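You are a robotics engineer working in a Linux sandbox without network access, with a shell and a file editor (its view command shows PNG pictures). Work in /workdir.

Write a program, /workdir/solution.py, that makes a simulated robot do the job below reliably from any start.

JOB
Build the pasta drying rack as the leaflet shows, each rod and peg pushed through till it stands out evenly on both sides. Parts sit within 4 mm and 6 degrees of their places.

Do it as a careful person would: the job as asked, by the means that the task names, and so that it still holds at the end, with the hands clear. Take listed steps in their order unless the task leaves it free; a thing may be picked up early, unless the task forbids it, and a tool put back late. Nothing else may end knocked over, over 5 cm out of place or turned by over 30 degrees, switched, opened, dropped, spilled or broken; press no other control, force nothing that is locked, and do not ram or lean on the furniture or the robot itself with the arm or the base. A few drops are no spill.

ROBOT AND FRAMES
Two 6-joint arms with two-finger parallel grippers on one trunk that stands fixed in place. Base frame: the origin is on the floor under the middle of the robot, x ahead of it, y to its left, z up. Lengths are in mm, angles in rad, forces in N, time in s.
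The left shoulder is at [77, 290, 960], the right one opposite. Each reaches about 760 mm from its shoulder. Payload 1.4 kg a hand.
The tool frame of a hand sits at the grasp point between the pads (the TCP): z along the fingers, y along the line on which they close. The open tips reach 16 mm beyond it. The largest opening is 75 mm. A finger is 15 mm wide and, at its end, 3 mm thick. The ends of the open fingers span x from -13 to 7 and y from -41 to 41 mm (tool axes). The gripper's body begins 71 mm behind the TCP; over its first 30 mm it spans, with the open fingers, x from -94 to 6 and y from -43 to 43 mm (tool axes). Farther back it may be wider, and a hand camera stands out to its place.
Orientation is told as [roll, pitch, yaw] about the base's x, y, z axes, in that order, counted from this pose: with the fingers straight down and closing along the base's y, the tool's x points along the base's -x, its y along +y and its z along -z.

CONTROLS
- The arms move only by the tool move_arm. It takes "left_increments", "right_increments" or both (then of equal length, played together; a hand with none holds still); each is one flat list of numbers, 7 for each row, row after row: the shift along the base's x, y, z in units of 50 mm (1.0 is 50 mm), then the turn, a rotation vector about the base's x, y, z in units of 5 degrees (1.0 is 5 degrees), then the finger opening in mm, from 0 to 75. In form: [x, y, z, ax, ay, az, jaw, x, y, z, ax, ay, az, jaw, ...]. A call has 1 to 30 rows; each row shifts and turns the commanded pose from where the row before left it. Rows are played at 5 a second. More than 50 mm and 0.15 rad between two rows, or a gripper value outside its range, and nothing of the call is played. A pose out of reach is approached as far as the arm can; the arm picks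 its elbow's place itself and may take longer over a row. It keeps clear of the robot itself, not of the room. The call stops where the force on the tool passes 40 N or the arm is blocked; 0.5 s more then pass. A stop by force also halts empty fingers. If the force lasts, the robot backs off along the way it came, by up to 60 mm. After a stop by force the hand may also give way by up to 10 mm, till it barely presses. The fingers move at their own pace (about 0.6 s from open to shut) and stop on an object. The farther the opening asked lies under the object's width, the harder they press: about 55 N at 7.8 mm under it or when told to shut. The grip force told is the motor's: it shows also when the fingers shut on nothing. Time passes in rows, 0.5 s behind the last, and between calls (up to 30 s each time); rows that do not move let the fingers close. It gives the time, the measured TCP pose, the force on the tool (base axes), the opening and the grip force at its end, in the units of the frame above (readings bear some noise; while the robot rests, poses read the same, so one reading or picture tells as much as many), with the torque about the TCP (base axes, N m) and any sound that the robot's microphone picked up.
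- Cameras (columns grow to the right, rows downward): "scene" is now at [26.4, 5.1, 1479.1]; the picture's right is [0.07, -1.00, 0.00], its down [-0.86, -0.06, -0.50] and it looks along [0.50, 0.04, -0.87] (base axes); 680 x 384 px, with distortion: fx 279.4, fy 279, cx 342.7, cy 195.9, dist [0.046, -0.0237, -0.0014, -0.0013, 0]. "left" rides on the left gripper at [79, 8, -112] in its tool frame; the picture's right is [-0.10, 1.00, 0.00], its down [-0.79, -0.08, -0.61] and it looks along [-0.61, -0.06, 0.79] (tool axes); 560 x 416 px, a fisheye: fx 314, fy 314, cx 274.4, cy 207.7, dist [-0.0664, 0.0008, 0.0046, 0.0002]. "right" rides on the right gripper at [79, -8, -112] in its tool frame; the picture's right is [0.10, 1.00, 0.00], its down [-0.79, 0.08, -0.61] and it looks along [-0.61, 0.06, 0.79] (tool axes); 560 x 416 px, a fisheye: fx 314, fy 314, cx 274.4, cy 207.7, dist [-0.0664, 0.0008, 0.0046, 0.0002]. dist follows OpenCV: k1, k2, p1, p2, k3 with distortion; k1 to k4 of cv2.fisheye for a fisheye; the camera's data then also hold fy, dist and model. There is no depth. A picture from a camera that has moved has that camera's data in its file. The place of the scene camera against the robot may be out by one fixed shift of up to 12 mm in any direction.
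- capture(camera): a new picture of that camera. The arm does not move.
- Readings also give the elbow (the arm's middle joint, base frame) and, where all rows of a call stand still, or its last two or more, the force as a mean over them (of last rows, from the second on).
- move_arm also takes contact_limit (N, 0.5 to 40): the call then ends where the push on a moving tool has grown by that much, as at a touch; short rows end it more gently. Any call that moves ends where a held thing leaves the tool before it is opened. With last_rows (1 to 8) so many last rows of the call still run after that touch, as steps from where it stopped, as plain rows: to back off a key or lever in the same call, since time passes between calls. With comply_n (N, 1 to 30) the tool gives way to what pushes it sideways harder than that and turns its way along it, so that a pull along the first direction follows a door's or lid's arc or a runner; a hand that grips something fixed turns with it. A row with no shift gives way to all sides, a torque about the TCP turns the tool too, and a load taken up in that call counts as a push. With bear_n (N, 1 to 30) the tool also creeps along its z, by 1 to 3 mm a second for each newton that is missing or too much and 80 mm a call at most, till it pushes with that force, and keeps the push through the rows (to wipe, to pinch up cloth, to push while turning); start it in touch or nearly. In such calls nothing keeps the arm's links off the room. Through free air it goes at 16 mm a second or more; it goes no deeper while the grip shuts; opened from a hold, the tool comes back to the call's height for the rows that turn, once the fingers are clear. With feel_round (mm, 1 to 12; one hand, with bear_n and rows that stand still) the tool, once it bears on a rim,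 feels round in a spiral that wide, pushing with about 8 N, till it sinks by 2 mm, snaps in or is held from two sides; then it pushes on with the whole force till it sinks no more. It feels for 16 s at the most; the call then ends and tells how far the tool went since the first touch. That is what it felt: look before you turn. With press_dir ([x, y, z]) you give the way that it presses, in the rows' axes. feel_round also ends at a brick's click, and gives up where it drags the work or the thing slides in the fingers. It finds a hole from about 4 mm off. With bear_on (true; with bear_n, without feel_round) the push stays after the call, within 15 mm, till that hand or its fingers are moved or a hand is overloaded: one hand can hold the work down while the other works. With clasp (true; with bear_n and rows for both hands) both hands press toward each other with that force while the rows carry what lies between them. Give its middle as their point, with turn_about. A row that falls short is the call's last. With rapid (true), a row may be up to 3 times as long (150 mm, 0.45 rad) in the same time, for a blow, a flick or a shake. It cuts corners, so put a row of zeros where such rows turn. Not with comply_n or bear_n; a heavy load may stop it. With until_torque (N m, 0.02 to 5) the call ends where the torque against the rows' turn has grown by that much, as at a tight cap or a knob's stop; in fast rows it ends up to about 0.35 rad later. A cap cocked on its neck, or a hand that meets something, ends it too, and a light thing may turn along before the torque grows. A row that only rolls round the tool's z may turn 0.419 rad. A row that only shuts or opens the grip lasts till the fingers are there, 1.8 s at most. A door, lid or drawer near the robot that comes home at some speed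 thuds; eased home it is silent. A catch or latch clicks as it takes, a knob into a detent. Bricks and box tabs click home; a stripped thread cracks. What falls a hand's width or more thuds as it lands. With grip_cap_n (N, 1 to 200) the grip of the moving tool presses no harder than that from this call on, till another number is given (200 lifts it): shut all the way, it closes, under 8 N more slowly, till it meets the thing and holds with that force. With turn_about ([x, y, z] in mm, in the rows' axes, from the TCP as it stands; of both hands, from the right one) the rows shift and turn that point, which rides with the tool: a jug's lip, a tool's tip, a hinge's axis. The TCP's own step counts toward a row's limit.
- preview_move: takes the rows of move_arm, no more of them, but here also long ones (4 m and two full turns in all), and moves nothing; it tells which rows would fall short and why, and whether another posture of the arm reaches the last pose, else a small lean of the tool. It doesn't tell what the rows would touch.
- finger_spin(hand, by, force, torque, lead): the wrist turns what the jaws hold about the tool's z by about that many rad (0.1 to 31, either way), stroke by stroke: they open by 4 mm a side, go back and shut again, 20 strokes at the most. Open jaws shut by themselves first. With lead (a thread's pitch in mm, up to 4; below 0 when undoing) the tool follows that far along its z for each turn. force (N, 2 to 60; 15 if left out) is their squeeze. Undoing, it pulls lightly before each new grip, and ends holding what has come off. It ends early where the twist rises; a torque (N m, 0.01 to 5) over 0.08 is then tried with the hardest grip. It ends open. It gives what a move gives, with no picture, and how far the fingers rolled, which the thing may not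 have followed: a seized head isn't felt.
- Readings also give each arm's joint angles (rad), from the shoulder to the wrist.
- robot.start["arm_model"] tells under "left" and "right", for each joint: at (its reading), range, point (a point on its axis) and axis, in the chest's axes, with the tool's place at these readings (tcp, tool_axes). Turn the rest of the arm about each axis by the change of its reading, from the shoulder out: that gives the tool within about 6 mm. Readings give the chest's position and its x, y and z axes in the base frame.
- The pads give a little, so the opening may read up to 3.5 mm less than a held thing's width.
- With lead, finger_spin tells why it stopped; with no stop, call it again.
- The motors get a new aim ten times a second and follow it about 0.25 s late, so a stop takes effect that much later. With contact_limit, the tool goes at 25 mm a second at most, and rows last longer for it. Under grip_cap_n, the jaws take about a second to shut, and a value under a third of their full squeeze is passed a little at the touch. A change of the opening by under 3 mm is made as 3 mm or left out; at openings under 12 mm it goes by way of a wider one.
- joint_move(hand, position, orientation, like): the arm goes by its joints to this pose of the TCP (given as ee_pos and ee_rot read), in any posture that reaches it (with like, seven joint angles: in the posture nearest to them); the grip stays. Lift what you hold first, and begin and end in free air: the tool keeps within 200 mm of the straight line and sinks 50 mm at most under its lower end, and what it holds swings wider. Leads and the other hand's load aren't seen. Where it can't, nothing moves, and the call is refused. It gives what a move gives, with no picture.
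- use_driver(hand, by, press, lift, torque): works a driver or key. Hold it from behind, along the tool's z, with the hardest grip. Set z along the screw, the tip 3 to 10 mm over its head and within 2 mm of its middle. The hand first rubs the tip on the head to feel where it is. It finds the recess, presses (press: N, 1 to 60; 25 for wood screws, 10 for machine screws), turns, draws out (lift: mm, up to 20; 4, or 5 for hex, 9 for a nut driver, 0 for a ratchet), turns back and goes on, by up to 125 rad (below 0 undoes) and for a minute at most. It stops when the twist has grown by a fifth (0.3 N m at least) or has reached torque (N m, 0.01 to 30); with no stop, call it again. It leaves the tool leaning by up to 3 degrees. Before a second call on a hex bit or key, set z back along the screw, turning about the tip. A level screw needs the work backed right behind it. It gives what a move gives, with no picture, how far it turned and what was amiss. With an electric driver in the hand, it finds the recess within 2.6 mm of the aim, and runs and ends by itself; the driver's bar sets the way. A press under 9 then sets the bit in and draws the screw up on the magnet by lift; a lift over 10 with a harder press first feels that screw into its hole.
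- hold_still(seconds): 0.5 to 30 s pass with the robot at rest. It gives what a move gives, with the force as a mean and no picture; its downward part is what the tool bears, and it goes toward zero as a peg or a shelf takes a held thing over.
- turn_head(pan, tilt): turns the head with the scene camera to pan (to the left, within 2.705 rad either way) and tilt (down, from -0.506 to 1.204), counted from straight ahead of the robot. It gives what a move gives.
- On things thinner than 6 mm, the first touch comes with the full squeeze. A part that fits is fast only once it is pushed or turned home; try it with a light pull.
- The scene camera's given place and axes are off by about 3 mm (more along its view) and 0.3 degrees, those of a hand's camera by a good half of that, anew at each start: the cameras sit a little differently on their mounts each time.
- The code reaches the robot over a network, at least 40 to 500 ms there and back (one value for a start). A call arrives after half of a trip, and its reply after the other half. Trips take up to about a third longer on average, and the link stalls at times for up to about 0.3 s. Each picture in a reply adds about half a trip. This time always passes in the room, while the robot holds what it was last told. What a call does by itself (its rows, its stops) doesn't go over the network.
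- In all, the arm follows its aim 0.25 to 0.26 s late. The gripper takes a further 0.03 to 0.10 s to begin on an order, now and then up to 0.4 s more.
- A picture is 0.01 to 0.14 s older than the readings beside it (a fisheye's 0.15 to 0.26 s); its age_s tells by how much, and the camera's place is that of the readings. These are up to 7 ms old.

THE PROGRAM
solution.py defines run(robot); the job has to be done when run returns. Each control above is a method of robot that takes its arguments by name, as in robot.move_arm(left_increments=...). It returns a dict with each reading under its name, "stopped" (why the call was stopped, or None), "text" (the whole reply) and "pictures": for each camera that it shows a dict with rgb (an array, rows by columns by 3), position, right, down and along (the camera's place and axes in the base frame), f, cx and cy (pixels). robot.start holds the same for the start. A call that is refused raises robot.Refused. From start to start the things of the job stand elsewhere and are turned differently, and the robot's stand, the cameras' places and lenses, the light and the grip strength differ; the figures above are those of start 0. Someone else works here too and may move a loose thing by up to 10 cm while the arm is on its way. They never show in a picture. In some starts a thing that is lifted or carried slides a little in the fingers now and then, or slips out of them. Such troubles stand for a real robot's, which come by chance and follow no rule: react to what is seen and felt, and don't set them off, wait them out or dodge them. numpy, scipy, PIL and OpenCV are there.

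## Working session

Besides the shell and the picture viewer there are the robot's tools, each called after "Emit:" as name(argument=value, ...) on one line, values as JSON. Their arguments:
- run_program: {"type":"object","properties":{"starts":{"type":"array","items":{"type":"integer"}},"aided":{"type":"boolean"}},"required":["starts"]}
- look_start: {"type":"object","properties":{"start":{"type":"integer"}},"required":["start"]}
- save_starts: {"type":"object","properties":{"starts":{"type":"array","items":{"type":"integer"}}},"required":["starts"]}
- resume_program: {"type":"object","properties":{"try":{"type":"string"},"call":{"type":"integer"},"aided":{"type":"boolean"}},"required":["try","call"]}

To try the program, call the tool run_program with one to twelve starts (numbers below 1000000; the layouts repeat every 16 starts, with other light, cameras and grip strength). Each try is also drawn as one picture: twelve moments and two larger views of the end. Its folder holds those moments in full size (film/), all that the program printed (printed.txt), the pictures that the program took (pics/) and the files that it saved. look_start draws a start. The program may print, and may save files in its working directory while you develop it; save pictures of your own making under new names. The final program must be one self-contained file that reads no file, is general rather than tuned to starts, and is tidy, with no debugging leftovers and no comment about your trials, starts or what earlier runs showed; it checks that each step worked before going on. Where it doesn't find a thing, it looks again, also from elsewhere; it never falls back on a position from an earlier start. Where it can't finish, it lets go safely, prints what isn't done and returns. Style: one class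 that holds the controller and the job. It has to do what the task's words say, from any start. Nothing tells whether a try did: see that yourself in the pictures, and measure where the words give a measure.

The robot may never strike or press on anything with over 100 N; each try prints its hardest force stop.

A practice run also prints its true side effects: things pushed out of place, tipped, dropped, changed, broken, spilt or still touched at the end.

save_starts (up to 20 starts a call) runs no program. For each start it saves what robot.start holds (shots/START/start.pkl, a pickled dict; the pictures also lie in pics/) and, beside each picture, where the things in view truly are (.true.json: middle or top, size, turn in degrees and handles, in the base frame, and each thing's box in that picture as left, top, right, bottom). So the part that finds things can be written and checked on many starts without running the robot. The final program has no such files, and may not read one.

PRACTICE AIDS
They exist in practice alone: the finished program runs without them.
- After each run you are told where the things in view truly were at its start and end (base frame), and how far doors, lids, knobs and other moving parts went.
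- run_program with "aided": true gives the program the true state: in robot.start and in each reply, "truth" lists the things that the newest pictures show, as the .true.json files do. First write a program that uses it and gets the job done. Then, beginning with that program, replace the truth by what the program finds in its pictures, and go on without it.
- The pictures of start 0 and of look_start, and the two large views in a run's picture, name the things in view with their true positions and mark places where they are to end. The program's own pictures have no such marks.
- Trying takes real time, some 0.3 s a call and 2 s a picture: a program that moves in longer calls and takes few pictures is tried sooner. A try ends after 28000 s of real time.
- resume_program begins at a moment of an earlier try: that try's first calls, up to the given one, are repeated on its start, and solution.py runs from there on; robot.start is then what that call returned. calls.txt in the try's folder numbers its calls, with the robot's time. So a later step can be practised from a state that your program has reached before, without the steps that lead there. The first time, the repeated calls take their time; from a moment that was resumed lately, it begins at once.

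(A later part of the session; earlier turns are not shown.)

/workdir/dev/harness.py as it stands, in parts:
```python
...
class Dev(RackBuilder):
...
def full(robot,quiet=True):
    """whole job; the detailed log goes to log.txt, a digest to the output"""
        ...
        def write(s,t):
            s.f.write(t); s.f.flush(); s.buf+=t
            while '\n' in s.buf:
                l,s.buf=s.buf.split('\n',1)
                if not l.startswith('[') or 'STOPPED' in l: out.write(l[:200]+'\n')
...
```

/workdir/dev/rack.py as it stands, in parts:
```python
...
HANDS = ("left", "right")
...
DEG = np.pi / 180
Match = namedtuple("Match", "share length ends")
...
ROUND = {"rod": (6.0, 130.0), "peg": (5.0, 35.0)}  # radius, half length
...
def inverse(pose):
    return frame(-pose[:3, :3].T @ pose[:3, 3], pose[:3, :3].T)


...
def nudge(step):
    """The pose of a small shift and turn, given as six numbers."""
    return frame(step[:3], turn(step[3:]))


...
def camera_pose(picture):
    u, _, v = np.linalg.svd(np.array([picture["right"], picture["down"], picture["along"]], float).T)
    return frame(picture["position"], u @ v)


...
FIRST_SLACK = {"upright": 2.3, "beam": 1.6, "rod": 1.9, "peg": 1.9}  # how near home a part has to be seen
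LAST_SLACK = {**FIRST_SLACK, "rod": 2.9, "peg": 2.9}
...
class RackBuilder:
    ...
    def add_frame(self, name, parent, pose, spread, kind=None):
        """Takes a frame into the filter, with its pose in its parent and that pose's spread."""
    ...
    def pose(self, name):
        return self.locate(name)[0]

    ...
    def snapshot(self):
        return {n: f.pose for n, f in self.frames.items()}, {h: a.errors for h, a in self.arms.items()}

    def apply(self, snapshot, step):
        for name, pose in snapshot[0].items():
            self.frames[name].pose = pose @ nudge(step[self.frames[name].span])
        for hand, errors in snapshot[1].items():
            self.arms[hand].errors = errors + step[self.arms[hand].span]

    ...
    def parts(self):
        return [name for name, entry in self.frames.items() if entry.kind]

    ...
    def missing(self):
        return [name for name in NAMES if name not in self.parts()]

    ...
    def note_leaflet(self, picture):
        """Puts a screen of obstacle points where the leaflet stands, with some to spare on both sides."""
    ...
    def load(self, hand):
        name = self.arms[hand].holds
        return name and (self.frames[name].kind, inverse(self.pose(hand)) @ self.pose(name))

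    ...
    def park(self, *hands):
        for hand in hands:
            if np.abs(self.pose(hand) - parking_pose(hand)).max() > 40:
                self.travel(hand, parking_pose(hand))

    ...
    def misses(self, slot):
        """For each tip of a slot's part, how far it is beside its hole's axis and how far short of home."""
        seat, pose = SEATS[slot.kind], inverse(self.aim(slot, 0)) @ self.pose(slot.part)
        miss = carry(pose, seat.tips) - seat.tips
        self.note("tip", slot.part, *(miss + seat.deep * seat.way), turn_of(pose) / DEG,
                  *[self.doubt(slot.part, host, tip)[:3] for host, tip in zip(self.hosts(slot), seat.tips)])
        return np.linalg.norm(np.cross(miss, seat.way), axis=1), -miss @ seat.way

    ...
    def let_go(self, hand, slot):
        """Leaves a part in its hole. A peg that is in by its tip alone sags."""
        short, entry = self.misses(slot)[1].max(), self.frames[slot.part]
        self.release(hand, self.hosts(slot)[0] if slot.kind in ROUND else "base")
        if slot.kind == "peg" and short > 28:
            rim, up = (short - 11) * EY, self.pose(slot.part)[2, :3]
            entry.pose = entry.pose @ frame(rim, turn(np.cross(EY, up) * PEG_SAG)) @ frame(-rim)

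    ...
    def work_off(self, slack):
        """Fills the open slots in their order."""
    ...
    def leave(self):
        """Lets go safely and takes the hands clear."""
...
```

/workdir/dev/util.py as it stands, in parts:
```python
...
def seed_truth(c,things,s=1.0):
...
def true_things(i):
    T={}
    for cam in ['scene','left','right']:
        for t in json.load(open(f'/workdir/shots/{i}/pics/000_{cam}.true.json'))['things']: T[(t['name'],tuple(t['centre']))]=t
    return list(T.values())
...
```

```bash
cd /workdir && cat src/f_holding.py src/h_job.py
```

```text
    # ---------------------------------------------------------------- taking and handing over

    def rate_grips(self, hand, name, options, courses, margin):
        """For each grip with which a hand can take a part along one of some courses, and get in and out
        at its end: a rating, and the number of the best course."""
        kind, rated = self.frames[name].kind, {}
        obstacles, itself = self.obstacles([name]), np.c_[SHAPES[kind].skin, np.zeros(len(SHAPES[kind].skin))]
        obstacles = obstacles[cdist(obstacles[:, :3], courses[0, -1:, :3, 3])[:, 0] < 420]
        obstacles = np.r_[obstacles, [(*arm_root(OTHER[hand]) + up * EZ, SHOULDER_ROOM) for up in range(0, 270, 50)]]
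        bodies = {width: self.body(hand, width + PLAY[kind]) for width in {grip.width for grip in options}}
        for index, grip in enumerate(options):
            body = bodies[grip.width]
            if self.body_clearance(body, grip.pose, itself, 6) < 5:
                continue
            poses = courses @ grip.pose
            joints, room = self.joints_for(hand, np.concatenate([poses, poses[:, -1:] @ frame(-45 * EZ)], 1))
            room = np.where(np.abs(np.diff(joints, axis=1)).max((1, 2)) < 1, room.min(1), 0)
            for way in np.argsort(-room)[:(room > 5 + min(margin, 3)).sum()]:
                rating, least = grip.rating - 150 / room[way], 12.0
                if index in rated and rating + least <= rated[index][0] + 0.5:
                    break
                for step in np.roll(joints[way, ::-1], -1, 0):
                    least = self.clearance(hand, step, body, obstacles, least) if least >= margin else least
                if least >= margin and (index not in rated or rating + least > rated[index][0]):
                    rated[index] = rating + least, way
        return rated

    def find_meeting(self, name, giver, given, taker, taken):
        """A pose of a part in the air at which both hands' grips can be had, and the symmetry for the taker's."""
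        kind, count = self.frames[name].kind, 1500
        giving, taking = self.body(giver, given.width + PLAY[kind]), self.body(taker, taken.width + 2 * PLAY[kind])
        obstacles, meetings, apart = self.obstacles([name]), [], 9 if kind == "peg" else 20
        for symmetry in symmetries(kind)[::3 if kind in ROUND else 1]:
            grip = symmetry @ taken.pose
            points = np.c_[carry(given.pose, giving.points), np.zeros(len(giving.points))]
            if min(self.body_clearance(taking, grip @ frame(-back * EZ), points, 20) for back in (0, 40)) < apart:
                continue
            poses = np.tile(np.eye(4), (count, 1, 1))
            poses[:, :3, :3] = Rotation.random(count, self.random).as_matrix()
            poses[:, :3, 3] = self.random.uniform((330, -130, 900), (520, 130, 1060), (count, 3))
            reached = [self.joints_for(hand, poses @ tool @ frame(-back * EZ))
                       for hand, tool in ((giver, given.pose), (taker, grip)) for back in (0, 55)]
            room = np.min([room for _, room in reached], 0)
            meetings += [(room[k], poses[k], symmetry, reached[0][0][k], reached[2][0][k]) for k in np.nonzero(room > 20)[0]]
        loaded = self.body(giver, given.width, (kind, inverse(given.pose)))
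        for _, pose, symmetry, first, second in sorted(meetings, key=lambda meeting: meeting[1][2, 3] / 6 - meeting[0])[:40]:
            crowd = np.r_[obstacles, self.arm_points(giver, first, giving)]
            if self.clearance(giver, first, loaded, obstacles) > 35 and self.clearance(taker, second, taking, obstacles) > 35 \
                    and self.clearance(taker, second, taking, crowd) > apart - 2:
                return pose, symmetry
        return None

    def holder(self, name):
        return next((hand for hand in HANDS if self.arms[hand].holds == name), None)

    def present_grip(self, hand):
        return SimpleNamespace(pose=inverse(self.load(hand)[1]), width=self.arms[hand].width, rating=0)

    def take(self, name, options, then, courses=None):
        """Grasps a part so that it can go to a pose (then) and, if possible, along one of the courses. Gives the hand."""
        kind, plans = self.frames[name].kind, []
        twins = symmetries(kind)
        for margin, hand in product((2.5, 0.0), HANDS):
            if plans and not margin:
                break
            picks = self.rate_grips(hand, name, options, np.stack([then @ twins, self.pose(name) @ twins], 1), margin)
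            usable = [options[index] for index in picks]
            places = {} if courses is None else self.rate_grips(hand, name, usable, courses, MARGIN[kind])
            for k, (grip, (rating, way)) in enumerate(zip(usable, picks.values())):
                plans.append((rating + (places[k][0] if k in places else -25), hand, grip, twins[way]))
        if not plans:
            raise Lost([name], "cannot be taken")
        _, hand, grip, twin = max(plans, key=lambda plan: plan[0])
        self.attach(name, self.frames[name].parent, twin)
        self.park(OTHER[hand])
        self.grasp(hand, name, grip)
        return hand

    def pick(self, name, courses):
        pose, kind = self.pose(name), self.frames[name].kind
        self.rests = {}
        if kind in ROUND and 17 < self.frames[name].pose[2, 3] < 25:
            level = turn(EZ * np.arctan2(-pose[0, 1], pose[1, 1]))
            self.rests[kind + " rest"] = frame((*pose[:2, 3], self.pose("table")[2, 3] + 3), level)
        hand = self.take(name, grips(kind), shifted(pose, 50 * EZ), courses)
        self.line(hand, shifted(self.pose(hand), 60 * EZ), 10, 0.8)
        self.check_hold(hand)

    def grip_pose(self, name, grip):
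        """The tool's pose for a grip. At a rod or peg that hangs askew in its hole the pads stand square to the hole,
        so that they swing it into line as they close."""
        entry, tool = self.frames[name], self.pose(name) @ grip.pose
        if entry.kind not in ROUND or entry.parent in ("table", *HANDS):
            return tool
        axis = self.pose(entry.parent)[:3, 1]
        pivot = carry(self.pose(name), np.clip(inverse(entry.pose)[1, 3], -ROUND[entry.kind][1], ROUND[entry.kind][1]) * EY)
        return frame(pivot, turn(np.cross(axis, tool[:3, 1]) * (axis @ tool[:3, 1]))) @ shifted(tool, -pivot)

    def grasp(self, hand, name, grip):
        """Closes a hand on a part, after a look at it with the fingers as wide open as there is room for."""
        arm, entry, start = self.arms[hand], self.frames[name], self.grip_pose(name, grip) @ frame(-50 * EZ)
        narrow = min(grip.width + PLAY[entry.kind] * (1 if entry.parent == "table" else 2), 75)
        joints, obstacles = self.joints_for(hand, start)[0], self.obstacles()
        wide = max([narrow] + [gap for gap in (45, 60, 75) if self.clearance(hand, joints, self.body(hand, gap), obstacles) > 8])
        self.set_jaw(hand, min(wide, arm.jaw))
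        self.travel(hand, start)
        self.set_jaw(hand, wide)
        self.allow_move(name, 0.7)
        self.expect(hand, name)
        self.set_jaw(hand, narrow)
        for back, learn in ((25, 1), (0, 0.7), (0, 0.5), (0, 0.5), (0, 0.5)):
            goal = self.grip_pose(name, grip) @ frame(-back * EZ)
            if self.stroke(hand, goal, goal[:3, 2], 22 if back else 32, learn):
                raise Trouble(f"the fingers ran into something at the {name}")
            if back:
                self.expect(hand, name)
            miss = offset(inverse(goal) @ self.pose(hand))
            self.note("grasp", name, back, miss[:3])
            if not back and (np.abs(miss[:3]) < (3, 2, 2)).all():
                break
        self.set_jaw(hand, 0)
        self.note("closed", name, arm.gap)
        if not grip.width - 4.5 < arm.gap < grip.width + 2:
            raise Lost([name], "cannot be felt")
        arm.holds, arm.width = name, grip.width
        self.seat_in_hand(hand)

    def seat_in_hand(self, hand):
        """Tells the filter that a part lies flat between the pads, and that it may have slid along them."""
        name = self.arms[hand].holds
        kind, pose = self.load(hand)
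        across = pose[:3, np.abs(pose[1, :3]).argmax()]
        axes = turn(np.cross(across * np.sign(across[1]), EY)) @ pose[:3, :3]
        self.add_frame(name, hand, frame(swivelled(pose, axes)[:3, 3] * (1, 0, 1), axes), np.zeros(6), kind)
        self.allow_slip(hand, 1.0)

    def allow_slip(self, hand, size):
        name = self.arms[hand].holds
        kind, pose = self.load(hand)
        across = np.abs(pose[1, :3]) > 0.7
        spread = size * np.r_[np.where(across, 0.3, 2.0), np.where(across, 2.0, 0.3)]
        if self.arms[hand].squeeze == LIGHT_GRIP:
            spread[3:] = 4 * size
        spread[4] *= kind not in ROUND
        self.loosen(name, spread, about=carry(inverse(pose), PINCH))

    def check_hold(self, hand):
        arm = self.arms[hand]
        if arm.gap < arm.width - 5:
            raise Trouble(f"the {arm.holds} slipped out of the fingers")

    def release(self, hand, parent):
        """Opens a hand and draws it back; what it held now rides on another frame."""
        arm = self.arms[hand]
        name, arm.holds = arm.holds, None
        if self.frames[name].parent == hand:
            self.attach(name, parent)
        self.withdraw(hand, arm.width + PLAY[self.frames[name].kind])

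    def withdraw(self, hand, jaw):
        self.set_jaw(hand, jaw)
        self.line(hand, self.pose(hand) @ frame(-45 * EZ), 10, 0.6)

    def lay_down(self, hand):
        """Puts what a hand holds on a bare place of the table."""
        arm, (kind, load) = self.arms[hand], self.load(hand)
        self.park(*HANDS)
        picture = self.robot.capture(camera="scene")["pictures"]["scene"]
        places, colours = top_view(picture, self.pose("scene camera"), TABLE_Z, 5.0, *WORK_AREA)
        bare, twins = places[binary_erosion(warmth(colours) < -0.05, iterations=4)], symmetries(kind)
        body, obstacles = self.body(hand, arm.width + PLAY[kind]), self.obstacles([arm.holds], OTHER[hand])
        for place in self.random.permutation(np.tile(bare, (2, 1))):
            axes, middle, _ = LIES[kind][-1 if kind in ROUND else self.random.integers(2)]
            pose = frame(place + (middle + 1) * EZ, turn(self.random.uniform(0, 2 * np.pi) * EZ) @ axes) @ self.random.choice(twins)
            tools = np.array([shifted(pose, 60 * EZ), pose]) @ inverse(load)
            joints, room = self.joints_for(hand, tools)
            if room.min() > 40 and self.clearance(hand, joints[1], body, obstacles) > 2 \
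                    and cdist(carry(pose, SHAPES[kind].skin[::5])[:, :2], bare[:, :2]).min(1).max() < 5:
                self.travel(hand, tools[0])
                self.line(hand, tools[1], 6)
                self.release(hand, "table")
                return
        raise Trouble(f"there is no room to lay the {arm.holds} down")

    def hand_over(self, name, pose, twin, grip):
        giver = self.holder(name)
        self.travel(giver, pose @ inverse(self.load(giver)[1]))
        self.check_hold(giver)
        self.attach(name, giver, twin)
        self.grasp(OTHER[giver], name, grip)
        self.release(giver, OTHER[giver])
        self.check_hold(OTHER[giver])
        self.park(giver)

    # ---------------------------------------------------------------- the job

    def choose(self, slot):
        """Gives a slot a loose part of its kind: the nearest one, after a trouble the next."""
        if slot.part and self.frames[slot.part].parent != "table":
            return
        if "base" in self.missing() or not self.loose(slot.kind):
            self.survey()
        loose = self.loose(slot.kind)
        if "base" in self.missing() or not loose:
            raise Trouble("cannot find: " + ", ".join(self.missing()))
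        slot.part = loose[slot.troubles % len(loose)]

    def loose(self, kind):
        names = [name for name in self.parts() if (self.frames[name].kind, self.frames[name].parent) == (kind, "table")]
        return sorted(names, key=lambda name: self.pose(name)[0, 3])

    def settle(self, slot):
        """Tells the filter how an upright or the beam sits once it is home. The uprights then sway with the beam."""
        if slot.kind == "upright":
            foot = inverse(self.pose("base")) @ self.aim(slot, 0) @ frame(FOOT_Z * EZ)
            self.assume(slot.part, "base", foot, (0.3, 0.3, 0.2, 1, 1, 1), FOOT_Z * EZ)
        elif slot.kind == "beam":
            seat = frame(BEAM_Z * EZ) @ nearest_twin("beam", self.frames["beam"].pose)
            self.assume("beam", "base", seat, (2, 3, 0.3, 1, 0.15, 1.5))
            for other in self.slots[:2]:
                self.attach(other.part, "beam")

    def free_hands(self, slot):
        """Gets the hands out of whatever they were doing: a part that is well in its hole stays there."""
        for hand, arm in self.arms.items():
            fitting = arm.holds and arm.holds == slot.part and "base" in self.parts()
            depth = SEATS[slot.kind].deep - self.misses(slot)[1].max() if fitting and self.near_hole(slot) else -99
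            if depth > 9 and self.in_hole(slot):
                self.let_go(hand, slot)
            elif arm.holds and arm.gap < arm.width - 5:
                self.forget(arm.holds)
                arm.holds = None
            elif depth > -15:
                self.set_jaw(hand, 0)
                self.line(hand, shifted(self.pose(hand), -30 * self.pose(slot.part)[:3, :3] @ SEATS[slot.kind].way), 6)
            elif not arm.holds and self.clearance(hand, arm.joints, self.body(hand, arm.gap), self.obstacles()) < 15:
                self.withdraw(hand, max(arm.jaw, arm.gap + 14))

    def near_hole(self, slot):
        self.in_hole(slot)
        return self.misses(slot)[0].max() < 20

    def find_again(self, name):
        """Looks from several places for a part that is held or fitted. Gives whether it is still about there."""
        hands = [hand for hand in HANDS if not self.arms[hand].holds]
        for size, hand in zip((2, 4, 6, 8), hands * 4):
            self.allow_move(name, size)
            lost = self.look(hand, [name, "base"])
            if name not in lost and self.fits[name].length > 50:
                return True
            if "base" in lost and size == 4 and not self.holder(name):
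                self.forget("base")
                self.survey()
        return False

    def recover(self, slot, trouble):
        """After a trouble, finds out where the parts have got to."""
        self.free_hands(slot)
        for name in trouble.names if isinstance(trouble, Lost) else ():
            entry = self.frames[name]
            if entry.kind and entry.parent == "table":
                for other in self.loose(entry.kind):
                    self.forget(other)
            elif entry.kind and "base" in self.parts() and not self.find_again(name):
                if self.holder(name):
                    self.lay_down(self.holder(name))
                self.forget(name)
        if self.missing():
            self.survey()
        for hand, arm in self.arms.items():
            if arm.holds and (slot.troubles % 4 == 0 or slot is not self.next_slot()):
                self.lay_down(hand)
        self.park(*[hand for hand, arm in self.arms.items() if not arm.holds])

    def next_slot(self):
        return next((slot for slot in self.slots if not slot.done), None)

    def work_off(self, slack):
        """Fills the open slots in their order."""
        slot = trouble = None
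        while self.next_slot():
            try:
                if trouble:
                    self.recover(slot, trouble)
                slot, trouble = self.next_slot(), None
                self.choose(slot)
                self.fill(slot, slack[slot.kind])
                self.settle(slot)
                slot.done = True
                self.note("done", slot.part)
            except (Trouble, self.robot.Refused) as error:
                print(f"Trouble: {error}.")
                slot.troubles, trouble = slot.troubles + 1, error
                if slot.troubles > MOST_TROUBLES:
                    raise

    def leave(self):
        """Lets go safely and takes the hands clear."""
        if self.next_slot():
            self.free_hands(self.next_slot())
        for hand, arm in self.arms.items():
            if arm.holds:
                self.lay_down(hand)
        self.park(*HANDS)

    def build(self):
        """Builds the rack, then checks every peg and rod once more."""
        try:
            self.take_reading(self.robot.turn_head(pan=0.0, tilt=1.0))
            picture = self.robot.capture(camera="scene")["pictures"]["scene"]
            self.add_frame("scene camera", None, camera_pose(picture), (7, 7, 8, 0.35, 0.35, 0.35))
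            self.work_off(FIRST_SLACK)
            for slot in self.slots:
                slot.done = slot.kind not in ROUND
            self.work_off(LAST_SLACK)
        except (Trouble, self.robot.Refused):
            print("Giving up.")
        try:
            self.leave()
        except (Trouble, self.robot.Refused) as error:
            print(f"Not done: the hands are not clear, as {error}.")
        undone = [f"the {slot.kind} at {slot.x:.0f} mm along the base" for slot in self.slots if not slot.done]
        print("Not done, or not confirmed: " + ", ".join(undone) + "." if undone else "The rack is built.")

    def note(self, *what):
        pass


def run(robot):
    RackBuilder(robot).build()
```

```bash
cd /workdir && cat src/g_fitting.py dev/harness.py dev/ed.py dev/final.py dev/build.py dev/util.py
```

```text
    # ---------------------------------------------------------------- fitting

    def tool_for(self, hand, pose):
        """The hand's pose that gives what it holds a pose."""
        return pose @ inverse(self.load(hand)[1])

    def hosts(self, slot):
        """What a slot's part goes into or onto: a part for each of its tips."""
        if slot.kind in ("upright", "rod"):
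            return ["base" if slot.kind == "upright" else "beam"]
        uprights = [other.part for other in self.slots[:2] if other.x * slot.x >= 0]
        return uprights if slot.twin[1, 1] > 0 else uprights[::-1]

    def site(self, slot):
        """A slot's pose, from where its hosts are."""
        base, host = self.pose("base"), self.pose(self.hosts(slot)[0])
        if slot.kind == "beam":
            far, near = (carry(self.pose(other.part), TOP_Z * EZ) for other in self.slots[:2])
            along, across = unit(far - near), unit(np.cross(base[:3, 2], far - near))
            return frame((far + near) / 2, np.c_[along, across, np.cross(along, across)]) @ frame((BEAM_Z - UPRIGHT_Z - TOP_Z) * EZ)
        at = {"upright": (slot.x, 0, UPRIGHT_Z), "peg": (0, 0, PEG_HOLE_Z), "rod": (slot.x, 0, 0)}[slot.kind]
        return host @ nearest_twin("base", inverse(host) @ base) @ frame(at)

    def aim(self, slot, short):
        """The pose of a slot's part when it is short of home by so much."""
        return self.site(slot) @ slot.twin @ frame(-short * SEATS[slot.kind].way)

    def misses(self, slot):
        """For each tip of a slot's part, how far it is beside its hole's axis and how far short of home."""
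        seat, pose = SEATS[slot.kind], inverse(self.aim(slot, 0)) @ self.pose(slot.part)
        miss = carry(pose, seat.tips) - seat.tips
        self.note("tip", slot.part, *(miss + seat.deep * seat.way), turn_of(pose) / DEG,
                  *[self.doubt(slot.part, host, tip)[:3] for host, tip in zip(self.hosts(slot), seat.tips)])
        return np.linalg.norm(np.cross(miss, seat.way), axis=1), -miss @ seat.way

    def in_hole(self, slot):
        """Whether a slot's part has gone in, at least by its tips."""
        slot.twin = nearest_twin(slot.kind, inverse(self.site(slot)) @ self.pose(slot.part))
        aside, short = self.misses(slot)
        return aside.max() < 4 + SHAPES[slot.kind].radius / 15 * (slot.kind == "rod") and np.abs(short).max() < SEATS[slot.kind].deep - 4

    def thread(self, slot):
        """Tells the filter that a part that has gone in runs through its holes, or its holes round the tenons."""
        seat = SEATS[slot.kind]
        for host, tip in zip(self.hosts(slot), seat.tips):
            if slot.kind in ROUND:
                tip = min(-(inverse(self.aim(slot, 0)) @ self.pose(slot.part))[1, 3], tip[1] - 4) * EY
            hole = carry(inverse(self.pose(host)), self.site(slot)[:3, 3]) * (slot.kind != "beam")
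            pose = self.relation(slot.part, host, tip)[0]
            on_axis = frame(np.where(seat.way, pose[:3, 3], hole), pose[:3, :3])
            self.assume(slot.part, host, on_axis, [None if share else 0.4 for share in seat.way] + [None] * 3, tip)

    def allow_sway(self, size):
        """Allows that a touch has shifted the base and has rocked what stands on it."""
        self.loosen("base", size * np.array([0.8, 0.8, 0.1, 0.15, 0.05, 0.2]))
        for name in self.parts():
            kind, parent = self.frames[name].kind, self.frames[name].parent
            if (kind, parent) == ("upright", "base"):
                self.loosen(name, size * np.array([0.1, 0.1, 0.2, 0.5, 0.4, 0.4]), about=FOOT_Z * EZ)
            elif (kind, parent) == ("beam", "base"):
                self.loosen(name, size * np.array([1, 0.1, 0.1, 0.7, 0.05, 0.5]), about=(FOOT_Z + UPRIGHT_Z - BEAM_Z) * EZ)
            elif (kind, parent) == ("upright", "beam"):
                self.loosen(name, size * np.array([0.05, 0.05, 0.02, 0.25, 0.25, 0.1]), about=(BEAM_Z - UPRIGHT_Z) * EZ)

    def watch(self, hand, slot, size=1.0, inside=False):
        """Both hands' cameras follow up a move of a held part that may have touched the rack. Gives its misses."""
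        self.check_hold(hand)
        self.allow_slip(hand, size / 4)
        self.allow_sway(size)
        if inside:
            self.thread(slot)
        lost = [self.see(camera, [slot.part, *self.hosts(slot)]) for camera in (OTHER[hand], hand)]
        if lost[0] and (lost[1] or self.see(OTHER[hand], lost[0])):
            raise Lost(lost[0])
        return self.misses(slot)

    def take_up_watch(self, hand, slot):
        """The free hand finds a place, out of the other's way, from which it sees the held part and its hosts."""
        seat, body = SEATS[slot.kind], self.body(hand, self.arms[hand].gap, self.load(hand))
        tools = np.array([self.tool_for(hand, self.aim(slot, short)) for short in (seat.deep + 10, seat.deep / 2, -10)])
        keep_off = np.vstack([self.arm_points(hand, joints, body, 15) for joints in self.joints_for(hand, tools)[0]])
        for host, tip in zip(self.hosts(slot), seat.tips):
            self.sight(OTHER[hand], [slot.part, host], tip, keep_off)

    def courses(self, slot, stop=0.0):
        """For each symmetry of a slot's part, poses on its way in till it is short of home by a stop."""
        seat = SEATS[slot.kind]
        steps = [frame(-short * seat.way) for short in (seat.deep + 30, seat.deep / 2 + 15, stop)]
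        return self.site(slot) @ symmetries(slot.kind)[:, None] @ steps

    def stop(self, slot):
        """How far short of home a slot's part has to be let go: a peg that is held at its middle needs a new grip."""
        hand = self.holder(slot.part)
        by_end = hand and carry(self.present_grip(hand).pose, 12 * EZ)[1] < -20
        return PEG_REGRIP if slot.kind == "peg" and not by_end else 0.0

    def bring(self, slot):
        """Gets a slot's part into a hand that can take it to its place. Gives that hand."""
        name, options = slot.part, grips(slot.kind, by_end=True)
        if not self.holder(name):
            self.pick(name, self.courses(slot, self.stop(slot)))
        for _ in range(3):
            giver = self.holder(name)
            given, taker = self.present_grip(giver), OTHER[giver]
            rated = self.rate_grips(giver, name, [given], self.courses(slot, self.stop(slot)), MARGIN[slot.kind] - 5)
            if rated:
                slot.twin = symmetries(slot.kind)[rated[0][1]]
                return giver
            rated = self.rate_grips(taker, name, options, self.courses(slot), MARGIN[slot.kind])
            order = sorted(rated, key=lambda k: -rated[k][0]) or self.random.permutation(len(options))
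            for index in order[:60]:
                meeting = self.find_meeting(name, giver, given, taker, options[index])
                if meeting:
                    self.hand_over(name, *meeting, options[index])
                    break
        raise Trouble(f"no hand can take the {name} to its place")

    def present(self, slot):
        """Brings a slot's part before its hole. Gives the hand that holds it."""
        seat, hand = SEATS[slot.kind], self.bring(slot)
        self.travel(hand, self.tool_for(hand, self.aim(slot, seat.deep + 28)))
        self.check_hold(hand)
        self.allow_slip(hand, 1.0)
        self.see(hand, [slot.part])
        self.take_up_watch(hand, slot)
        return hand

    def enter(self, hand, slot):
        """Sets the tips of a held part into their holes: strokes to the rim till one ends in line, then a push."""
        seat = SEATS[slot.kind]
        for attempt in range(14):
            aim = self.aim(slot, seat.deep - (1.5 if attempt else -4))
            if self.stroke(hand, self.tool_for(hand, aim), aim[:3, :3] @ seat.way, learn=0.5 if attempt else 1):
                raise Trouble(f"the {slot.part} ran into something")
            aside, short = self.watch(hand, slot, 0.15)
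            if aside.max() < 1.1 + 0.07 * attempt and short.min() < seat.deep + 1.2:
                self.line(hand, self.tool_for(hand, self.aim(slot, seat.deep - 12)), 4)
                depth = seat.deep - self.watch(hand, slot)[1]
                if depth.min() > 4:
                    return
                host, tip = self.hosts(slot)[depth.argmin()], seat.tips[depth.argmin()]
                on_rim = self.relation(slot.part, host, tip + (0.3 - depth.min()) * seat.way)[0]
                self.assume(slot.part, host, on_rim, [0.4 if share else None for share in seat.way] + [None] * 3, tip)
        raise Trouble(f"the {slot.part} does not go into its hole")

    def drive(self, hand, slot):
        """Pushes a held part on along its hole, till it is as far as the grip allows or sticks for the third time.
        Rods and pegs bind unless the grip is light and the pads stay in line with the hole."""
        seat, round_part, axes = SEATS[slot.kind], slot.kind in ROUND, self.load(hand)[1][:3, :3]
        goal, ahead, stuck = self.stop(slot) if round_part else -4.0, 0.0, 0
        short, near = self.misses(slot)[1].mean(), 1.4 if goal == 0 else 6.0

        def tool(depth):
            load = self.load(hand)[1]
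            return self.aim(slot, depth) @ inverse(swivelled(load, axes) if round_part else load)

        for _ in range(12):
            if abs(short - goal) < near or stuck == 3:
                return
            if round_part:
                self.set_jaw(hand, 0, LIGHT_GRIP)
            if np.linalg.norm(turn_of(inverse(tool(short)) @ self.pose(hand))) > 2 * DEG:
                self.line(hand, tool(short), 3)
            target = short + (goal - short) / np.ceil(abs(short - goal) / seat.step)
            self.line(hand, tool(target - ahead), 5)
            before, short = short, self.watch(hand, slot, inside=True)[1].mean()
            self.note("drive", target, ahead, short)
            if short - target + ahead > 9 and before - short < 0.4 * (before - target) and short > goal + near:
                self.line(hand, tool(min(short + 6, seat.deep - 8)), 5)
                short, ahead, stuck = self.watch(hand, slot, inside=True)[1].mean(), 0.0, stuck + 1
            else:
                ahead = np.clip(ahead + 0.7 * (short - target), -6, 8)

    def inspect(self, slot):
        """Looks how far a part that no hand holds has gone in: from where the hands are, then from other places."""
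        seat, name, hosts, ends, seen = SEATS[slot.kind], slot.part, self.hosts(slot), 0.0, False
        hands = sorted(HANDS, key=lambda hand: np.linalg.norm(self.pose(hand)[:3, 3] - self.pose(name)[:3, 3]))
        self.allow_move(name, 1.5)
        self.thread(slot)
        for attempt, hand in enumerate(hands[::-1] + hands * 2):
            lost = self.look(hand, [name, hosts[0]]) if attempt > 1 else self.see(hand, [name, *hosts])
            self.note("inspect", name, lost, np.round(self.fits[name], 2))
            seen |= name not in lost and self.fits[name].length > 50
            ends += self.fits[name].ends
            if lost or ends < 0:
                self.allow_move(name, 2)
                ends = 0.0
            sure = max(self.doubt(name, host, tip)[:3] @ np.abs(seat.way) for host, tip in zip(hosts, seat.tips)) < 0.7
            if attempt and not lost and sure and (slot.kind not in ROUND or ends > 8):
                return
        raise Trouble(f"cannot see how far the {name} has gone in") if seen else Lost([name])

    def fill(self, slot, slack):
        """Fits a slot's part, from whatever state it is in, till it is seen to be home within some slack (mm)."""
        for attempt in range(6):
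            hand = self.holder(slot.part)
            if not hand and self.in_hole(slot):
                self.inspect(slot)
                if self.in_hole(slot) and np.abs(self.misses(slot)[1]).max() < min(slack + 0.4 * attempt, 3.3):
                    return
            if not self.in_hole(slot):
                hand = self.present(slot)
                self.enter(hand, slot)
            else:
                hand = hand or self.take(slot.part, grips(slot.kind, by_end=True), self.aim(slot, 0))
                self.in_hole(slot)
                self.thread(slot)
                self.see(hand, [slot.part])
                self.take_up_watch(hand, slot)
            self.drive(hand, slot)
            self.let_go(hand, slot)
        raise Trouble(f"the {slot.part} does not get home")

    def let_go(self, hand, slot):
        """Leaves a part in its hole. A peg that is in by its tip alone sags."""
        short, entry = self.misses(slot)[1].max(), self.frames[slot.part]
        self.release(hand, self.hosts(slot)[0] if slot.kind in ROUND else "base")
        if slot.kind == "peg" and short > 28:
            rim, up = (short - 11) * EY, self.pose(slot.part)[2, :3]
            entry.pose = entry.pose @ frame(rim, turn(np.cross(EY, up) * PEG_SAG)) @ frame(-rim)
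"""dev only: logging robot, checkpoints, overlays"""
from util import *
import os, traceback
T0=time.time()
class Bot:
    def __init__(s,robot,n=0): s.r=robot; s.start=robot.start; s.Refused=robot.Refused; s.n=n; s.last=robot.start; s.truth={}
    def __getattr__(s,k):
        f=getattr(s.r,k)
        def call(**kw):
            r=f(**kw); s.n+=1; s.last=r
            odd=[l for l in r.get('text','').split('\n') if l and not l.startswith(('time_s','left_','right_','chest','head','truth')) and 'joints allow a turn' not in l]
            if odd and k!='capture': print(f'[{s.n}] TEXT',' / '.join(odd)[:300])
            if r.get('stopped'): print(f'[{s.n}] STOPPED',k,r['stopped'])
            return r
        return call
class Dev(RackBuilder):
    quiet=False; prev=''; ndone=0
    def note(s,*w):
        n=s.robot.n
        if w[0]=='see':
            _,cam,pic,fits=w
            os.makedirs('ov',exist_ok=True)
            try: cv2.imwrite(f'ov/{n:03d}_{cam}.jpg',overlay(s,cam,pic)[:,:,::-1])
            except Exception: pass
            if not s.quiet or any(sh<.7 and l>50 for sh,l,_ in fits.values()): print(f'[{n}] see {cam}',' '.join(f"{k.replace(' ','')[:2]+k[-1]}:{sh:.2f}/{l:.0f}" for k,(sh,l,_) in fits.items() if l>50 and (sh<.8 or l>400)))
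        elif w[0]=='done': s.checkpoint('done%d'%s.ndone,quiet=True); s.ndone+=1; print(f'[{n}] DONE',w[1],'t=%.0f real=%.0f'%(s.reading['time_s'],time.time()-T0))
        else:
            line=' '.join(map(str,(f'[{n}]',*w)))
            if line!=s.prev: print(line)
            s.prev=line
    def see(s,camera,*a,**k):
        if s.keep: s.checkpoint(f'see{s.robot.n+1}',quiet=True)
        r=super().see(camera,*a,**k)
        if s.keep: pickle.dump(s.robot.last,open(f'ck/pic{s.robot.n}.pkl','wb'))
        return r
    keep=True
    def checkpoint(s,tag,quiet=False):
        os.makedirs('ck',exist_ok=True)
        d={k:v for k,v in s.__dict__.items() if k not in('robot','last_fit')}
        d['reading']={k:v for k,v in d['reading'].items() if k!='pictures'}
        st={'pictures':{c:{k:(v if k!='rgb' else np.zeros(v.shape[:2]+(0,))) for k,v in p.items()} for c,p in s.robot.start['pictures'].items()}}
        pickle.dump((d,s.robot.n,st),open(f'ck/{tag}.pkl','wb'))
        if not quiet: print(f'[{s.robot.n}] checkpoint',tag,'t=%.0f'%s.reading['time_s'])
    @classmethod
    def resume(cls,robot,path):
        d,n,st=pickle.load(open(path,'rb')); c=cls.__new__(cls); c.__dict__.update(d)
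        for a in c.arms.values(): a.__dict__.setdefault('trail',[])
        c.robot=Bot(robot,n) if robot else SimpleNamespace(n=n); c.robot.start=st; return c
def seed(c,things): seed_truth(c,things)
def compare(c,things):
    """filter minus truth for the parts"""
    out=''
    for t in things:
        k=KIND.get(t['name']); N=[n for n in c.parts() if n.startswith(k or '?')]
        if N:
            n=min(N,key=lambda n:np.linalg.norm(c.pose(n)[:3,3]-t['centre'])); e=c.pose(n)[:3,3]-t['centre']
            out+=' %s(%.0f %.0f %.0f)'%(n[:2]+n[-1],*e)
    return out
def guarded(f):
    def run(robot):
        t=time.time()
        try: f(robot)
        except Exception: print(traceback.format_exc()[-1500:])
        print('real %.0f s'%(time.time()-t))
    return run

def full(robot,quiet=True):
    """whole job; the detailed log goes to log.txt, a digest to the output"""
    import sys,io,contextlib
    out=sys.stdout
    class Tee:
        def __init__(s): s.f=open('log.txt','w'); s.buf=''
        def write(s,t):
            s.f.write(t); s.f.flush(); s.buf+=t
            while '\n' in s.buf:
                l,s.buf=s.buf.split('\n',1)
                if not l.startswith('[') or 'STOPPED' in l: out.write(l[:200]+'\n')
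        def flush(s): pass
    with contextlib.redirect_stdout(Tee()):
        t=time.time()
        try: robot()
        except Exception: print(traceback.format_exc()[-1200:])
        print('real %.0f s'%(time.time()-t))
A,B,C,DS,D,E,F,G,H=['/workdir/src/'+n+'.py' for n in 'a_geometry b_head c_filter d_search d_seeing e_motion f_holding g_fitting h_job'.split()]
def sub(p,a,b):
    s=open(p).read(); assert s.count(a)==1,(p,s.count(a),a); open(p,'w').write(s.replace(a,b))
def method(p,name,text):
    """replace a whole method"""
    import re
    s=open(p).read(); a=s.index(f'    def {name}('); m=re.search(r'\n\n    (def |@|# ---)',s[a:]); b=a+m.start()+1 if m else len(s)
    open(p,'w').write(s[:a]+text.strip('\n')+'\n'+s[b:])
"""python dev/final.py OUT: rack.py without the notes"""
import ast,sys
src=open('/workdir/dev/rack.py').read(); lines=src.split('\n'); drop=set()
for n in ast.walk(ast.parse(src)):
    if isinstance(n,ast.Expr) and isinstance(n.value,ast.Call) and getattr(n.value.func,'attr','')=='note': drop|=set(range(n.lineno-1,n.end_lineno))
    if isinstance(n,ast.FunctionDef) and n.name=='note': drop|=set(range(n.lineno-2,n.end_lineno))
    if isinstance(n,ast.Assign) and getattr(n.targets[0],'attr','')=='last_fit': drop.add(n.lineno-1)
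out='\n'.join(l for i,l in enumerate(lines) if i not in drop)
ast.parse(out); assert 'note(' not in out.replace('note_leaflet(','')
open(sys.argv[1],'w').write(out); print(len(out.split('\n')),'lines, longest',max(map(len,out.split('\n'))))
import glob
open('/workdir/dev/rack.py','w').write(''.join(open(f).read() for f in sorted(glob.glob('/workdir/src/*.py'))))
from rack import *
import pickle, json, glob, time
np.set_printoptions(suppress=True, precision=2, linewidth=200)
KIND={'rack base':'base','top beam':'beam','upright':'upright','locking peg':'peg','drying rod':'rod'}
def seed_truth(c,things,s=1.0):
    n={}
    for t in things:
        k=KIND.get(t['name'])
        if not k: continue
        n[k]=n.get(k,-1)+1; name=k if k in('base','beam') else f'{k} {n[k]}'
        y=t['yaw']*DEG; sp=(s,s,.1,.03,.03,.5*s)
        if k=='upright': R=turn(EZ*y)@np.array([[0,0,1.],[1,0,0],[0,1,0]]); sp=(s,.1,s,.03,.5*s,.03)
        else:
            y=(y+np.pi/2+np.pi/2)%np.pi-np.pi/2; R=turn(EZ*y)
        if k in ROUND: sp=(s,s,.5,.1,0,.5*s)
        c.add_frame(name,'table',frame(np.array(t['centre'])-(0,0,740),R),sp,k)
def true_things(i):
    T={}
    for cam in ['scene','left','right']:
        for t in json.load(open(f'/workdir/shots/{i}/pics/000_{cam}.true.json'))['things']: T[(t['name'],tuple(t['centre']))]=t
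    return list(T.values())
def overlay(c,cam,pic,z=1,fit=None):
    im=cv2.resize(np.ascontiguousarray(pic['rgb']),None,fx=z,fy=z,interpolation=cv2.INTER_CUBIC)
    e,good,miss=fit or c.last_fit
    for p,g in zip(e.pixels,good):
        u,v=((p+.5)*z-.5).round().astype(int); im[v,u]=(0,255,0) if g else (255,0,0)
        if not g or z>1: im[v:v+2,u:u+2]=im[v,u]
    return im if cam=='scene' else np.ascontiguousarray(im[::-1,::-1])
def mosaic(ims,cols=3,path='/workdir/pics/m.png',scale=1):
    h=max(i.shape[0] for i in ims); w=max(i.shape[1] for i in ims); rows=-(-len(ims)//cols)
    M=np.zeros((rows*h,cols*w,3),'u1')
    for k,i in enumerate(ims): M[k//cols*h:k//cols*h+i.shape[0],k%cols*w:k%cols*w+i.shape[1]]=i
    if scale!=1: M=cv2.resize(M,None,fx=scale,fy=scale,interpolation=cv2.INTER_AREA)
    cv2.imwrite(path,M[:,:,::-1])
def fmt(res): return ' '.join(f"{n.replace(' ','')[:1]+n.replace(' ','')[-1]}:{s:.2f}/{l:.0f}" for n,(s,l) in res.items() if l>20)
```

```bash
cd /workdir && cat > dev/sim.py <<'EOF'
"""offline stand-in: planning only.  python sim.py SEED layouts..."""
from util import *
import sys, traceback
class Refused(Exception): pass
class Sim(RackBuilder):
    def __init__(s,i,seed,verbose=False):
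        st=pickle.load(open(f'/workdir/shots/{i}/start.pkl','rb'))
        robot=SimpleNamespace(start=st,Refused=Refused,capture=lambda camera:st)
        super().__init__(robot); s.log=[]; s.verbose=verbose
        s.rng=np.random.default_rng(1000*seed+i); s.random=np.random.default_rng(seed)
        v,V=np.linalg.eigh(s.cov); d=V@(np.sqrt(np.maximum(v,0))*s.rng.normal(size=len(v))); d[:6]=0
        s.apply(s.snapshot(),d)
        s.add_frame('scene camera',None,camera_pose(st['pictures']['scene']),np.zeros(6))
        s.note_leaflet(st['pictures']['scene']); seed_truth(s,true_things(i)); s.w={h:0 for h in HANDS}
        s.cov*=0.05; s.n=0; s.t0=time.time()
    def say(s,*w):
        s.log.append(' '.join(map(str,w)))
        if s.verbose: print('%4.0f'%(time.time()-s.t0),*w)
    def note(s,*w):
        if w[0]=='done': s.say('done',w[1]); s.cov*=0.2
    def follow(s,hand,path,learn=0.,**o):
        s.arms[hand].joints=np.array(path[-1]); s.n+=1
    def set_jaw(s,hand,jaw,squeeze=200):
        a=s.arms[hand]; a.jaw,a.squeeze=float(np.clip(jaw,0,75)),squeeze; a.gap=a.jaw if jaw>0 else s.w[hand]-1.5
    def grasp(s,hand,name,grip):
        s.w[hand]=grip.width; s.say('grasp',hand,name,grip.width,grip.pose[:3,3].round(),grip.pose[:3,2].round(2))
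        super().grasp(hand,name,grip)
        e=s.frames[name]; d=s.rng.normal(size=6)*(1.5,0,1.5,0,1.5*DEG,0); e.pose=nudge(d)@e.pose
    def see(s,camera,wanted=(),fresh=True):
        s.fits={n:Match(1,300,20) for n in s.parts()}; s.cov*=0.5; return []
    def doubt(s,*a): return np.full(6,0.1)
    def survey(s):
        s.park(*HANDS)
        if s.missing(): raise SystemExit('survey '+str(s.missing()))
    def lay_down(s,hand):
        s.say('LAY',s.arms[hand].holds); super().lay_down(hand)
    def hand_over(s,name,*a):
        s.say('HANDOVER',name); super().hand_over(name,*a)
    def recover(s,slot,t):
        s.say('TROUBLE',slot.kind,slot.x,t); super().recover(slot,t)
    def go(s):
        import io,contextlib
        try:
            with contextlib.redirect_stdout(sys.stdout if s.verbose else io.StringIO()):
                s.park(*HANDS); s.work_off(FIRST_SLACK)
                for slot in s.slots: slot.done=slot.kind not in ROUND
                s.work_off(LAST_SLACK); s.leave()
            return 'ok'
        except Trouble as e: return 'FAIL %s'%e
        except SystemExit as e: return 'FAIL %s'%e
if __name__=='__main__':
    seed=int(sys.argv[1]); L=[int(a) for a in sys.argv[2:] if a!='-v'] or range(16)
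    for i in L:
        t=time.time(); c=Sim(i,seed,'-v' in sys.argv); r=c.go()
        b=c.pose('base')
        print(f'L{i} s{seed} base {b[:2,3].round()} yaw {np.arctan2(b[1,0],b[0,0])/DEG:.0f} {r} {time.time()-t:.0f}s',' | '.join(l for l in c.log if l.startswith(('TROUBLE','LAY','HANDOVER')))[:900],flush=True)
EOF
cd dev && python build.py && export OMP_NUM_THREADS=1 OPENBLAS_NUM_THREADS=1 && timeout 500 python sim.py 0 0 -v
```

```text
   0 grasp left upright 1 36 [ -0.  11. -11.] [ 0.   -0.87  0.5 ]
   1 HANDOVER upright 1
   1 grasp right upright 1 22 [-6.  0. 50.] [-1.  0.  0.]
   4 grasp left upright 1 22 [-5.  0. 24.] [-0.97 -0.   -0.26]
  21 grasp left upright 1 22 [-5.  0. 24.] [-0.97 -0.   -0.26]
  22 grasp left upright 1 22 [-5.  0. 24.] [-0.97 -0.   -0.26]
  23 grasp left upright 1 22 [-5.  0. 24.] [-0.97 -0.   -0.26]
  24 grasp left upright 1 22 [-5.  0. 24.] [-0.97 -0.   -0.26]
Trouble: the upright 1 does not get home.
  25 TROUBLE upright 112.0 the upright 1 does not get home
  26 grasp left upright 1 22 [-5.  0. 24.] [-0.97 -0.   -0.26]
  45 grasp left upright 1 22 [-5.  0. 24.] [-0.97 -0.   -0.26]
  46 grasp left upright 1 22 [-5.  0. 24.] [-0.97 -0.   -0.26]
  48 done upright 1
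  48 grasp left upright 0 36 [ -0.  11. -11.] [ 0.   -0.87  0.5 ]
  49 HANDOVER upright 0
  49 grasp right upright 0 22 [-5.  0. 49.] [-0.97 -0.   -0.26]
  55 grasp right upright 0 22 [-5. -0. -6.] [-0.97 -0.   -0.26]
  60 done upright 0
  63 grasp left beam 40 [-31.  -0.   8.] [ 0.64  0.   -0.77]
  67 grasp left beam 40 [-31.  -0.   8.] [ 0.64  0.   -0.77]
  73 grasp left beam 40 [-31.  -0.   8.] [ 0.64  0.   -0.77]
  78 done beam
  81 grasp right peg 0 10 [-0. -7. 13.] [ 0.    0.5  -0.87]
  87 grasp right peg 0 10 [ -0. -34.   9.] [ 0.    0.17 -0.98]
  90 done peg 0
  92 grasp right peg 1 10 [ 0. -5. 10.] [ 0.    0.5  -0.87]
 100 grasp left peg 1 10 [ -0. -32.   8.] [ 0.  0. -1.]
 105 done peg 1
 107 grasp left rod 0 12 [  -0. -110.    9.] [ 0.    0.5  -0.87]
 112 done rod 0
 115 grasp right rod 1 12 [  -0. -107.    8.] [ 0.    0.26 -0.97]
 117 done rod 1
 120 grasp right rod 2 12 [  -0. -107.    8.] [ 0.    0.26 -0.97]
 123 done rod 2
 126 grasp right rod 3 12 [  -0. -107.    8.] [ 0.    0.26 -0.97]
 128 done rod 3
 131 grasp right rod 4 12 [  -0. -107.    8.] [ 0.    0.26 -0.97]
 136 done rod 4
 136 done peg 0
 136 done peg 1
 136 done rod 0
 136 done rod 1
 136 done rod 2
 136 done rod 3
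 136 done rod 4
L0 s0 base [559.  46.] yaw -5 ok 136s HANDOVER upright 1 | TROUBLE upright 112.0 the upright 1 does not get home | HANDOVER upright 0
```

```bash
cd /workdir/dev && python - <<'EOF'
s=open('sim.py').read()
s=s.replace("    def recover(s,slot,t):","""    def let_go(s,hand,slot):
        if slot.kind not in ROUND and s.misses(slot)[1].max()<5:
            s.frames[slot.part].pose=inverse(s.pose(hand))@s.aim(slot,0)
        super().let_go(hand,slot)
    def recover(s,slot,t):""")
open('sim.py','w').write(s)
EOF
export OMP_NUM_THREADS=1 OPENBLAS_NUM_THREADS=1; (python sim.py 0 0 1 2 3 4 5 6 7 > /tmp/s0a.txt 2>&1 &) ; timeout 570 python sim.py 0 8 9 10 11 12 13 14 15 > /tmp/s0b.txt 2>&1; cat /tmp/s0a.txt /tmp/s0b.txt
```

```text
L0 s0 base [559.  46.] yaw -5 ok 246s HANDOVER upright 1 | HANDOVER upright 0
L1 s0 base [ 517. -121.] yaw -14 ok 232s HANDOVER upright 0 | HANDOVER upright 1
L8 s0 base [ 546. -106.] yaw -8 FAIL no free way for the left hand 21s HANDOVER upright 1 | TROUBLE upright 112.0 no free way for the left hand | HANDOVER upright 1 | TROUBLE upright 112.0 no free way for the left hand | HANDOVER upright 1 | TROUBLE upright 112.0 no free way for the left hand | HANDOVER upright 1 | TROUBLE upright 112.0 no free way for the left hand | LAY upright 1 | TROUBLE upright 112.0 no free way for the left hand | HANDOVER upright 1 | TROUBLE upright 112.0 no free way for the left hand | HANDOVER upright 1 | TROUBLE upright 112.0 no free way for the left hand | HANDOVER upright 1 | TROUBLE upright 112.0 no free way for the left hand | LAY upright 1
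L9 s0 base [560. -60.] yaw -5 ok 174s HANDOVER upright 1 | HANDOVER upright 0 | HANDOVER beam | HANDOVER beam | HANDOVER beam | TROUBLE beam 0 no hand can take the beam to its place | HANDOVER beam | HANDOVER beam | TROUBLE beam 0 no hand can take the beam to its place | HANDOVER beam | HANDOVER beam | HANDOVER beam | TROUBLE beam 0 no hand can take the beam to its place | HANDOVER beam | HANDOVER beam | HANDOVER beam | TROUBLE beam 0 no hand can take the beam to its place | LAY beam
L10 s0 base [ 550. -123.] yaw -4 FAIL survey ['upright 1'] 9s HANDOVER upright 0 | TROUBLE upright -112.0 the upright 1 cannot be taken in the expected place
L11 s0 base [518.  61.] yaw 4 ok 97s TROUBLE upright 112.0 no hand can take the upright 0 to its place | TROUBLE upright 112.0 no hand can take the upright 0 to its place | TROUBLE upright 112.0 no hand can take the upright 0 to its place | TROUBLE upright 112.0 no hand can take the upright 0 to its place | LAY upright 0 | HANDOVER upright 0 | HANDOVER upright 1
```

```bash
cd /workdir/dev && cat /tmp/s0a.txt | cut -c1-400; pkill -f sim.py; export OMP_NUM_THREADS=1 OPENBLAS_NUM_THREADS=1; nproc; lscpu | egrep 'Model name|Thread|Core|MHz'; timeout 400 python -m cProfile -o /tmp/prof sim.py 0 0; python -c "
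import pstats; pstats.Stats('/tmp/prof').sort_stats('cumtime').print_stats(32)" | cut -c1-150 | tail -40
```

```text
L0 s0 base [559.  46.] yaw -5 ok 246s HANDOVER upright 1 | HANDOVER upright 0
L1 s0 base [ 517. -121.] yaw -14 ok 232s HANDOVER upright 0 | HANDOVER upright 1
1
L0 s0 base [559.  46.] yaw -5 ok 270s HANDOVER upright 1 | HANDOVER upright 0
         56545210 function calls (56491593 primitive calls) in 271.176 seconds

   Ordered by: cumulative time
   List reduced from 2589 to 32 due to restriction <32>

   ncalls  tottime  percall  cumtime  percall filename:lineno(function)
    431/1    0.006    0.000  271.178  271.178 {built-in method builtins.exec}
        1    0.000    0.000  271.178  271.178 sim.py:1(<module>)
        1    0.000    0.000  269.750  269.750 sim.py:45(go)
        2    0.000    0.000  267.602  133.801 /workdir/dev/rack.py:1777(work_off)
       17    0.001    0.000  267.587   15.740 /workdir/dev/rack.py:1665(fill)
       10    0.001    0.000  254.207   25.421 /workdir/dev/rack.py:1590(present)
   121669   21.088    0.000  236.896    0.002 /workdir/dev/rack.py:1197(clearance)
       12    0.001    0.000  207.695   17.308 /workdir/dev/rack.py:1549(take_up_watch)
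       13    0.000    0.000  207.591   15.969 /workdir/dev/rack.py:1084(sight)
       13    0.001    0.000  207.590   15.968 /workdir/dev/rack.py:1078(look)
       72    1.760    0.024  205.860    2.859 /workdir/dev/rack.py:1208(route)
     9531    2.723    0.000  192.406    0.020 /workdir/dev/rack.py:1215(free)
       13    0.550    0.042  159.890   12.299 /workdir/dev/rack.py:1051(find_view)
   125583   32.322    0.000  109.960    0.001 /workdir/dev/rack.py:1188(body_clearance)
    58/56    0.014    0.000   82.854    1.480 /workdir/dev/rack.py:1253(travel)
  1489139   60.660    0.000   60.660    0.000 {method 'reduce' of 'numpy.ufunc' objects}
   235520    0.395    0.000   55.055    0.000 {method 'max' of 'numpy.ndarray' objects}
   122484    3.876    0.000   47.571    0.000 /workdir/dev/rack.py:143(link_centres)
       12    0.003    0.000   45.469    3.789 /workdir/dev/rack.py:1337(take)
   252575   19.042    0.000   43.498    0.000 /workdir/dev/rack.py:125(arm_chain)
       10    0.001    0.000   41.757    4.176 /workdir/dev/rack.py:1569(bring)
       10    0.001    0.000   39.552    3.955 /workdir/dev/rack.py:1357(pick)
   125549    1.028    0.000   25.442    0.000 /workdir/dev/rack.py:1104(pose_for)
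       58    0.384    0.007   25.115    0.433 /workdir/dev/rack.py:1281(rate_grips)
   125549    0.402    0.000   24.414    0.000 /workdir/dev/rack.py:139(arm_pose)
       16    0.000    0.000   20.712    1.294 /workdir/dev/rack.py:1274(park)
   121807   19.533    0.000   19.533    0.000 {built-in method scipy.spatial._distance_pybind.cdist_euclidean}
  1717489    2.255    0.000   19.342    0.000 /workdir/dev/rack.py:63(turn)
   256276   18.752    0.000   18.845    0.000 /workdir/dev/rack.py:85(carry)
  1717489   16.518    0.000   16.518    0.000 {Rodrigues}

bash: lscpu: command not found
```

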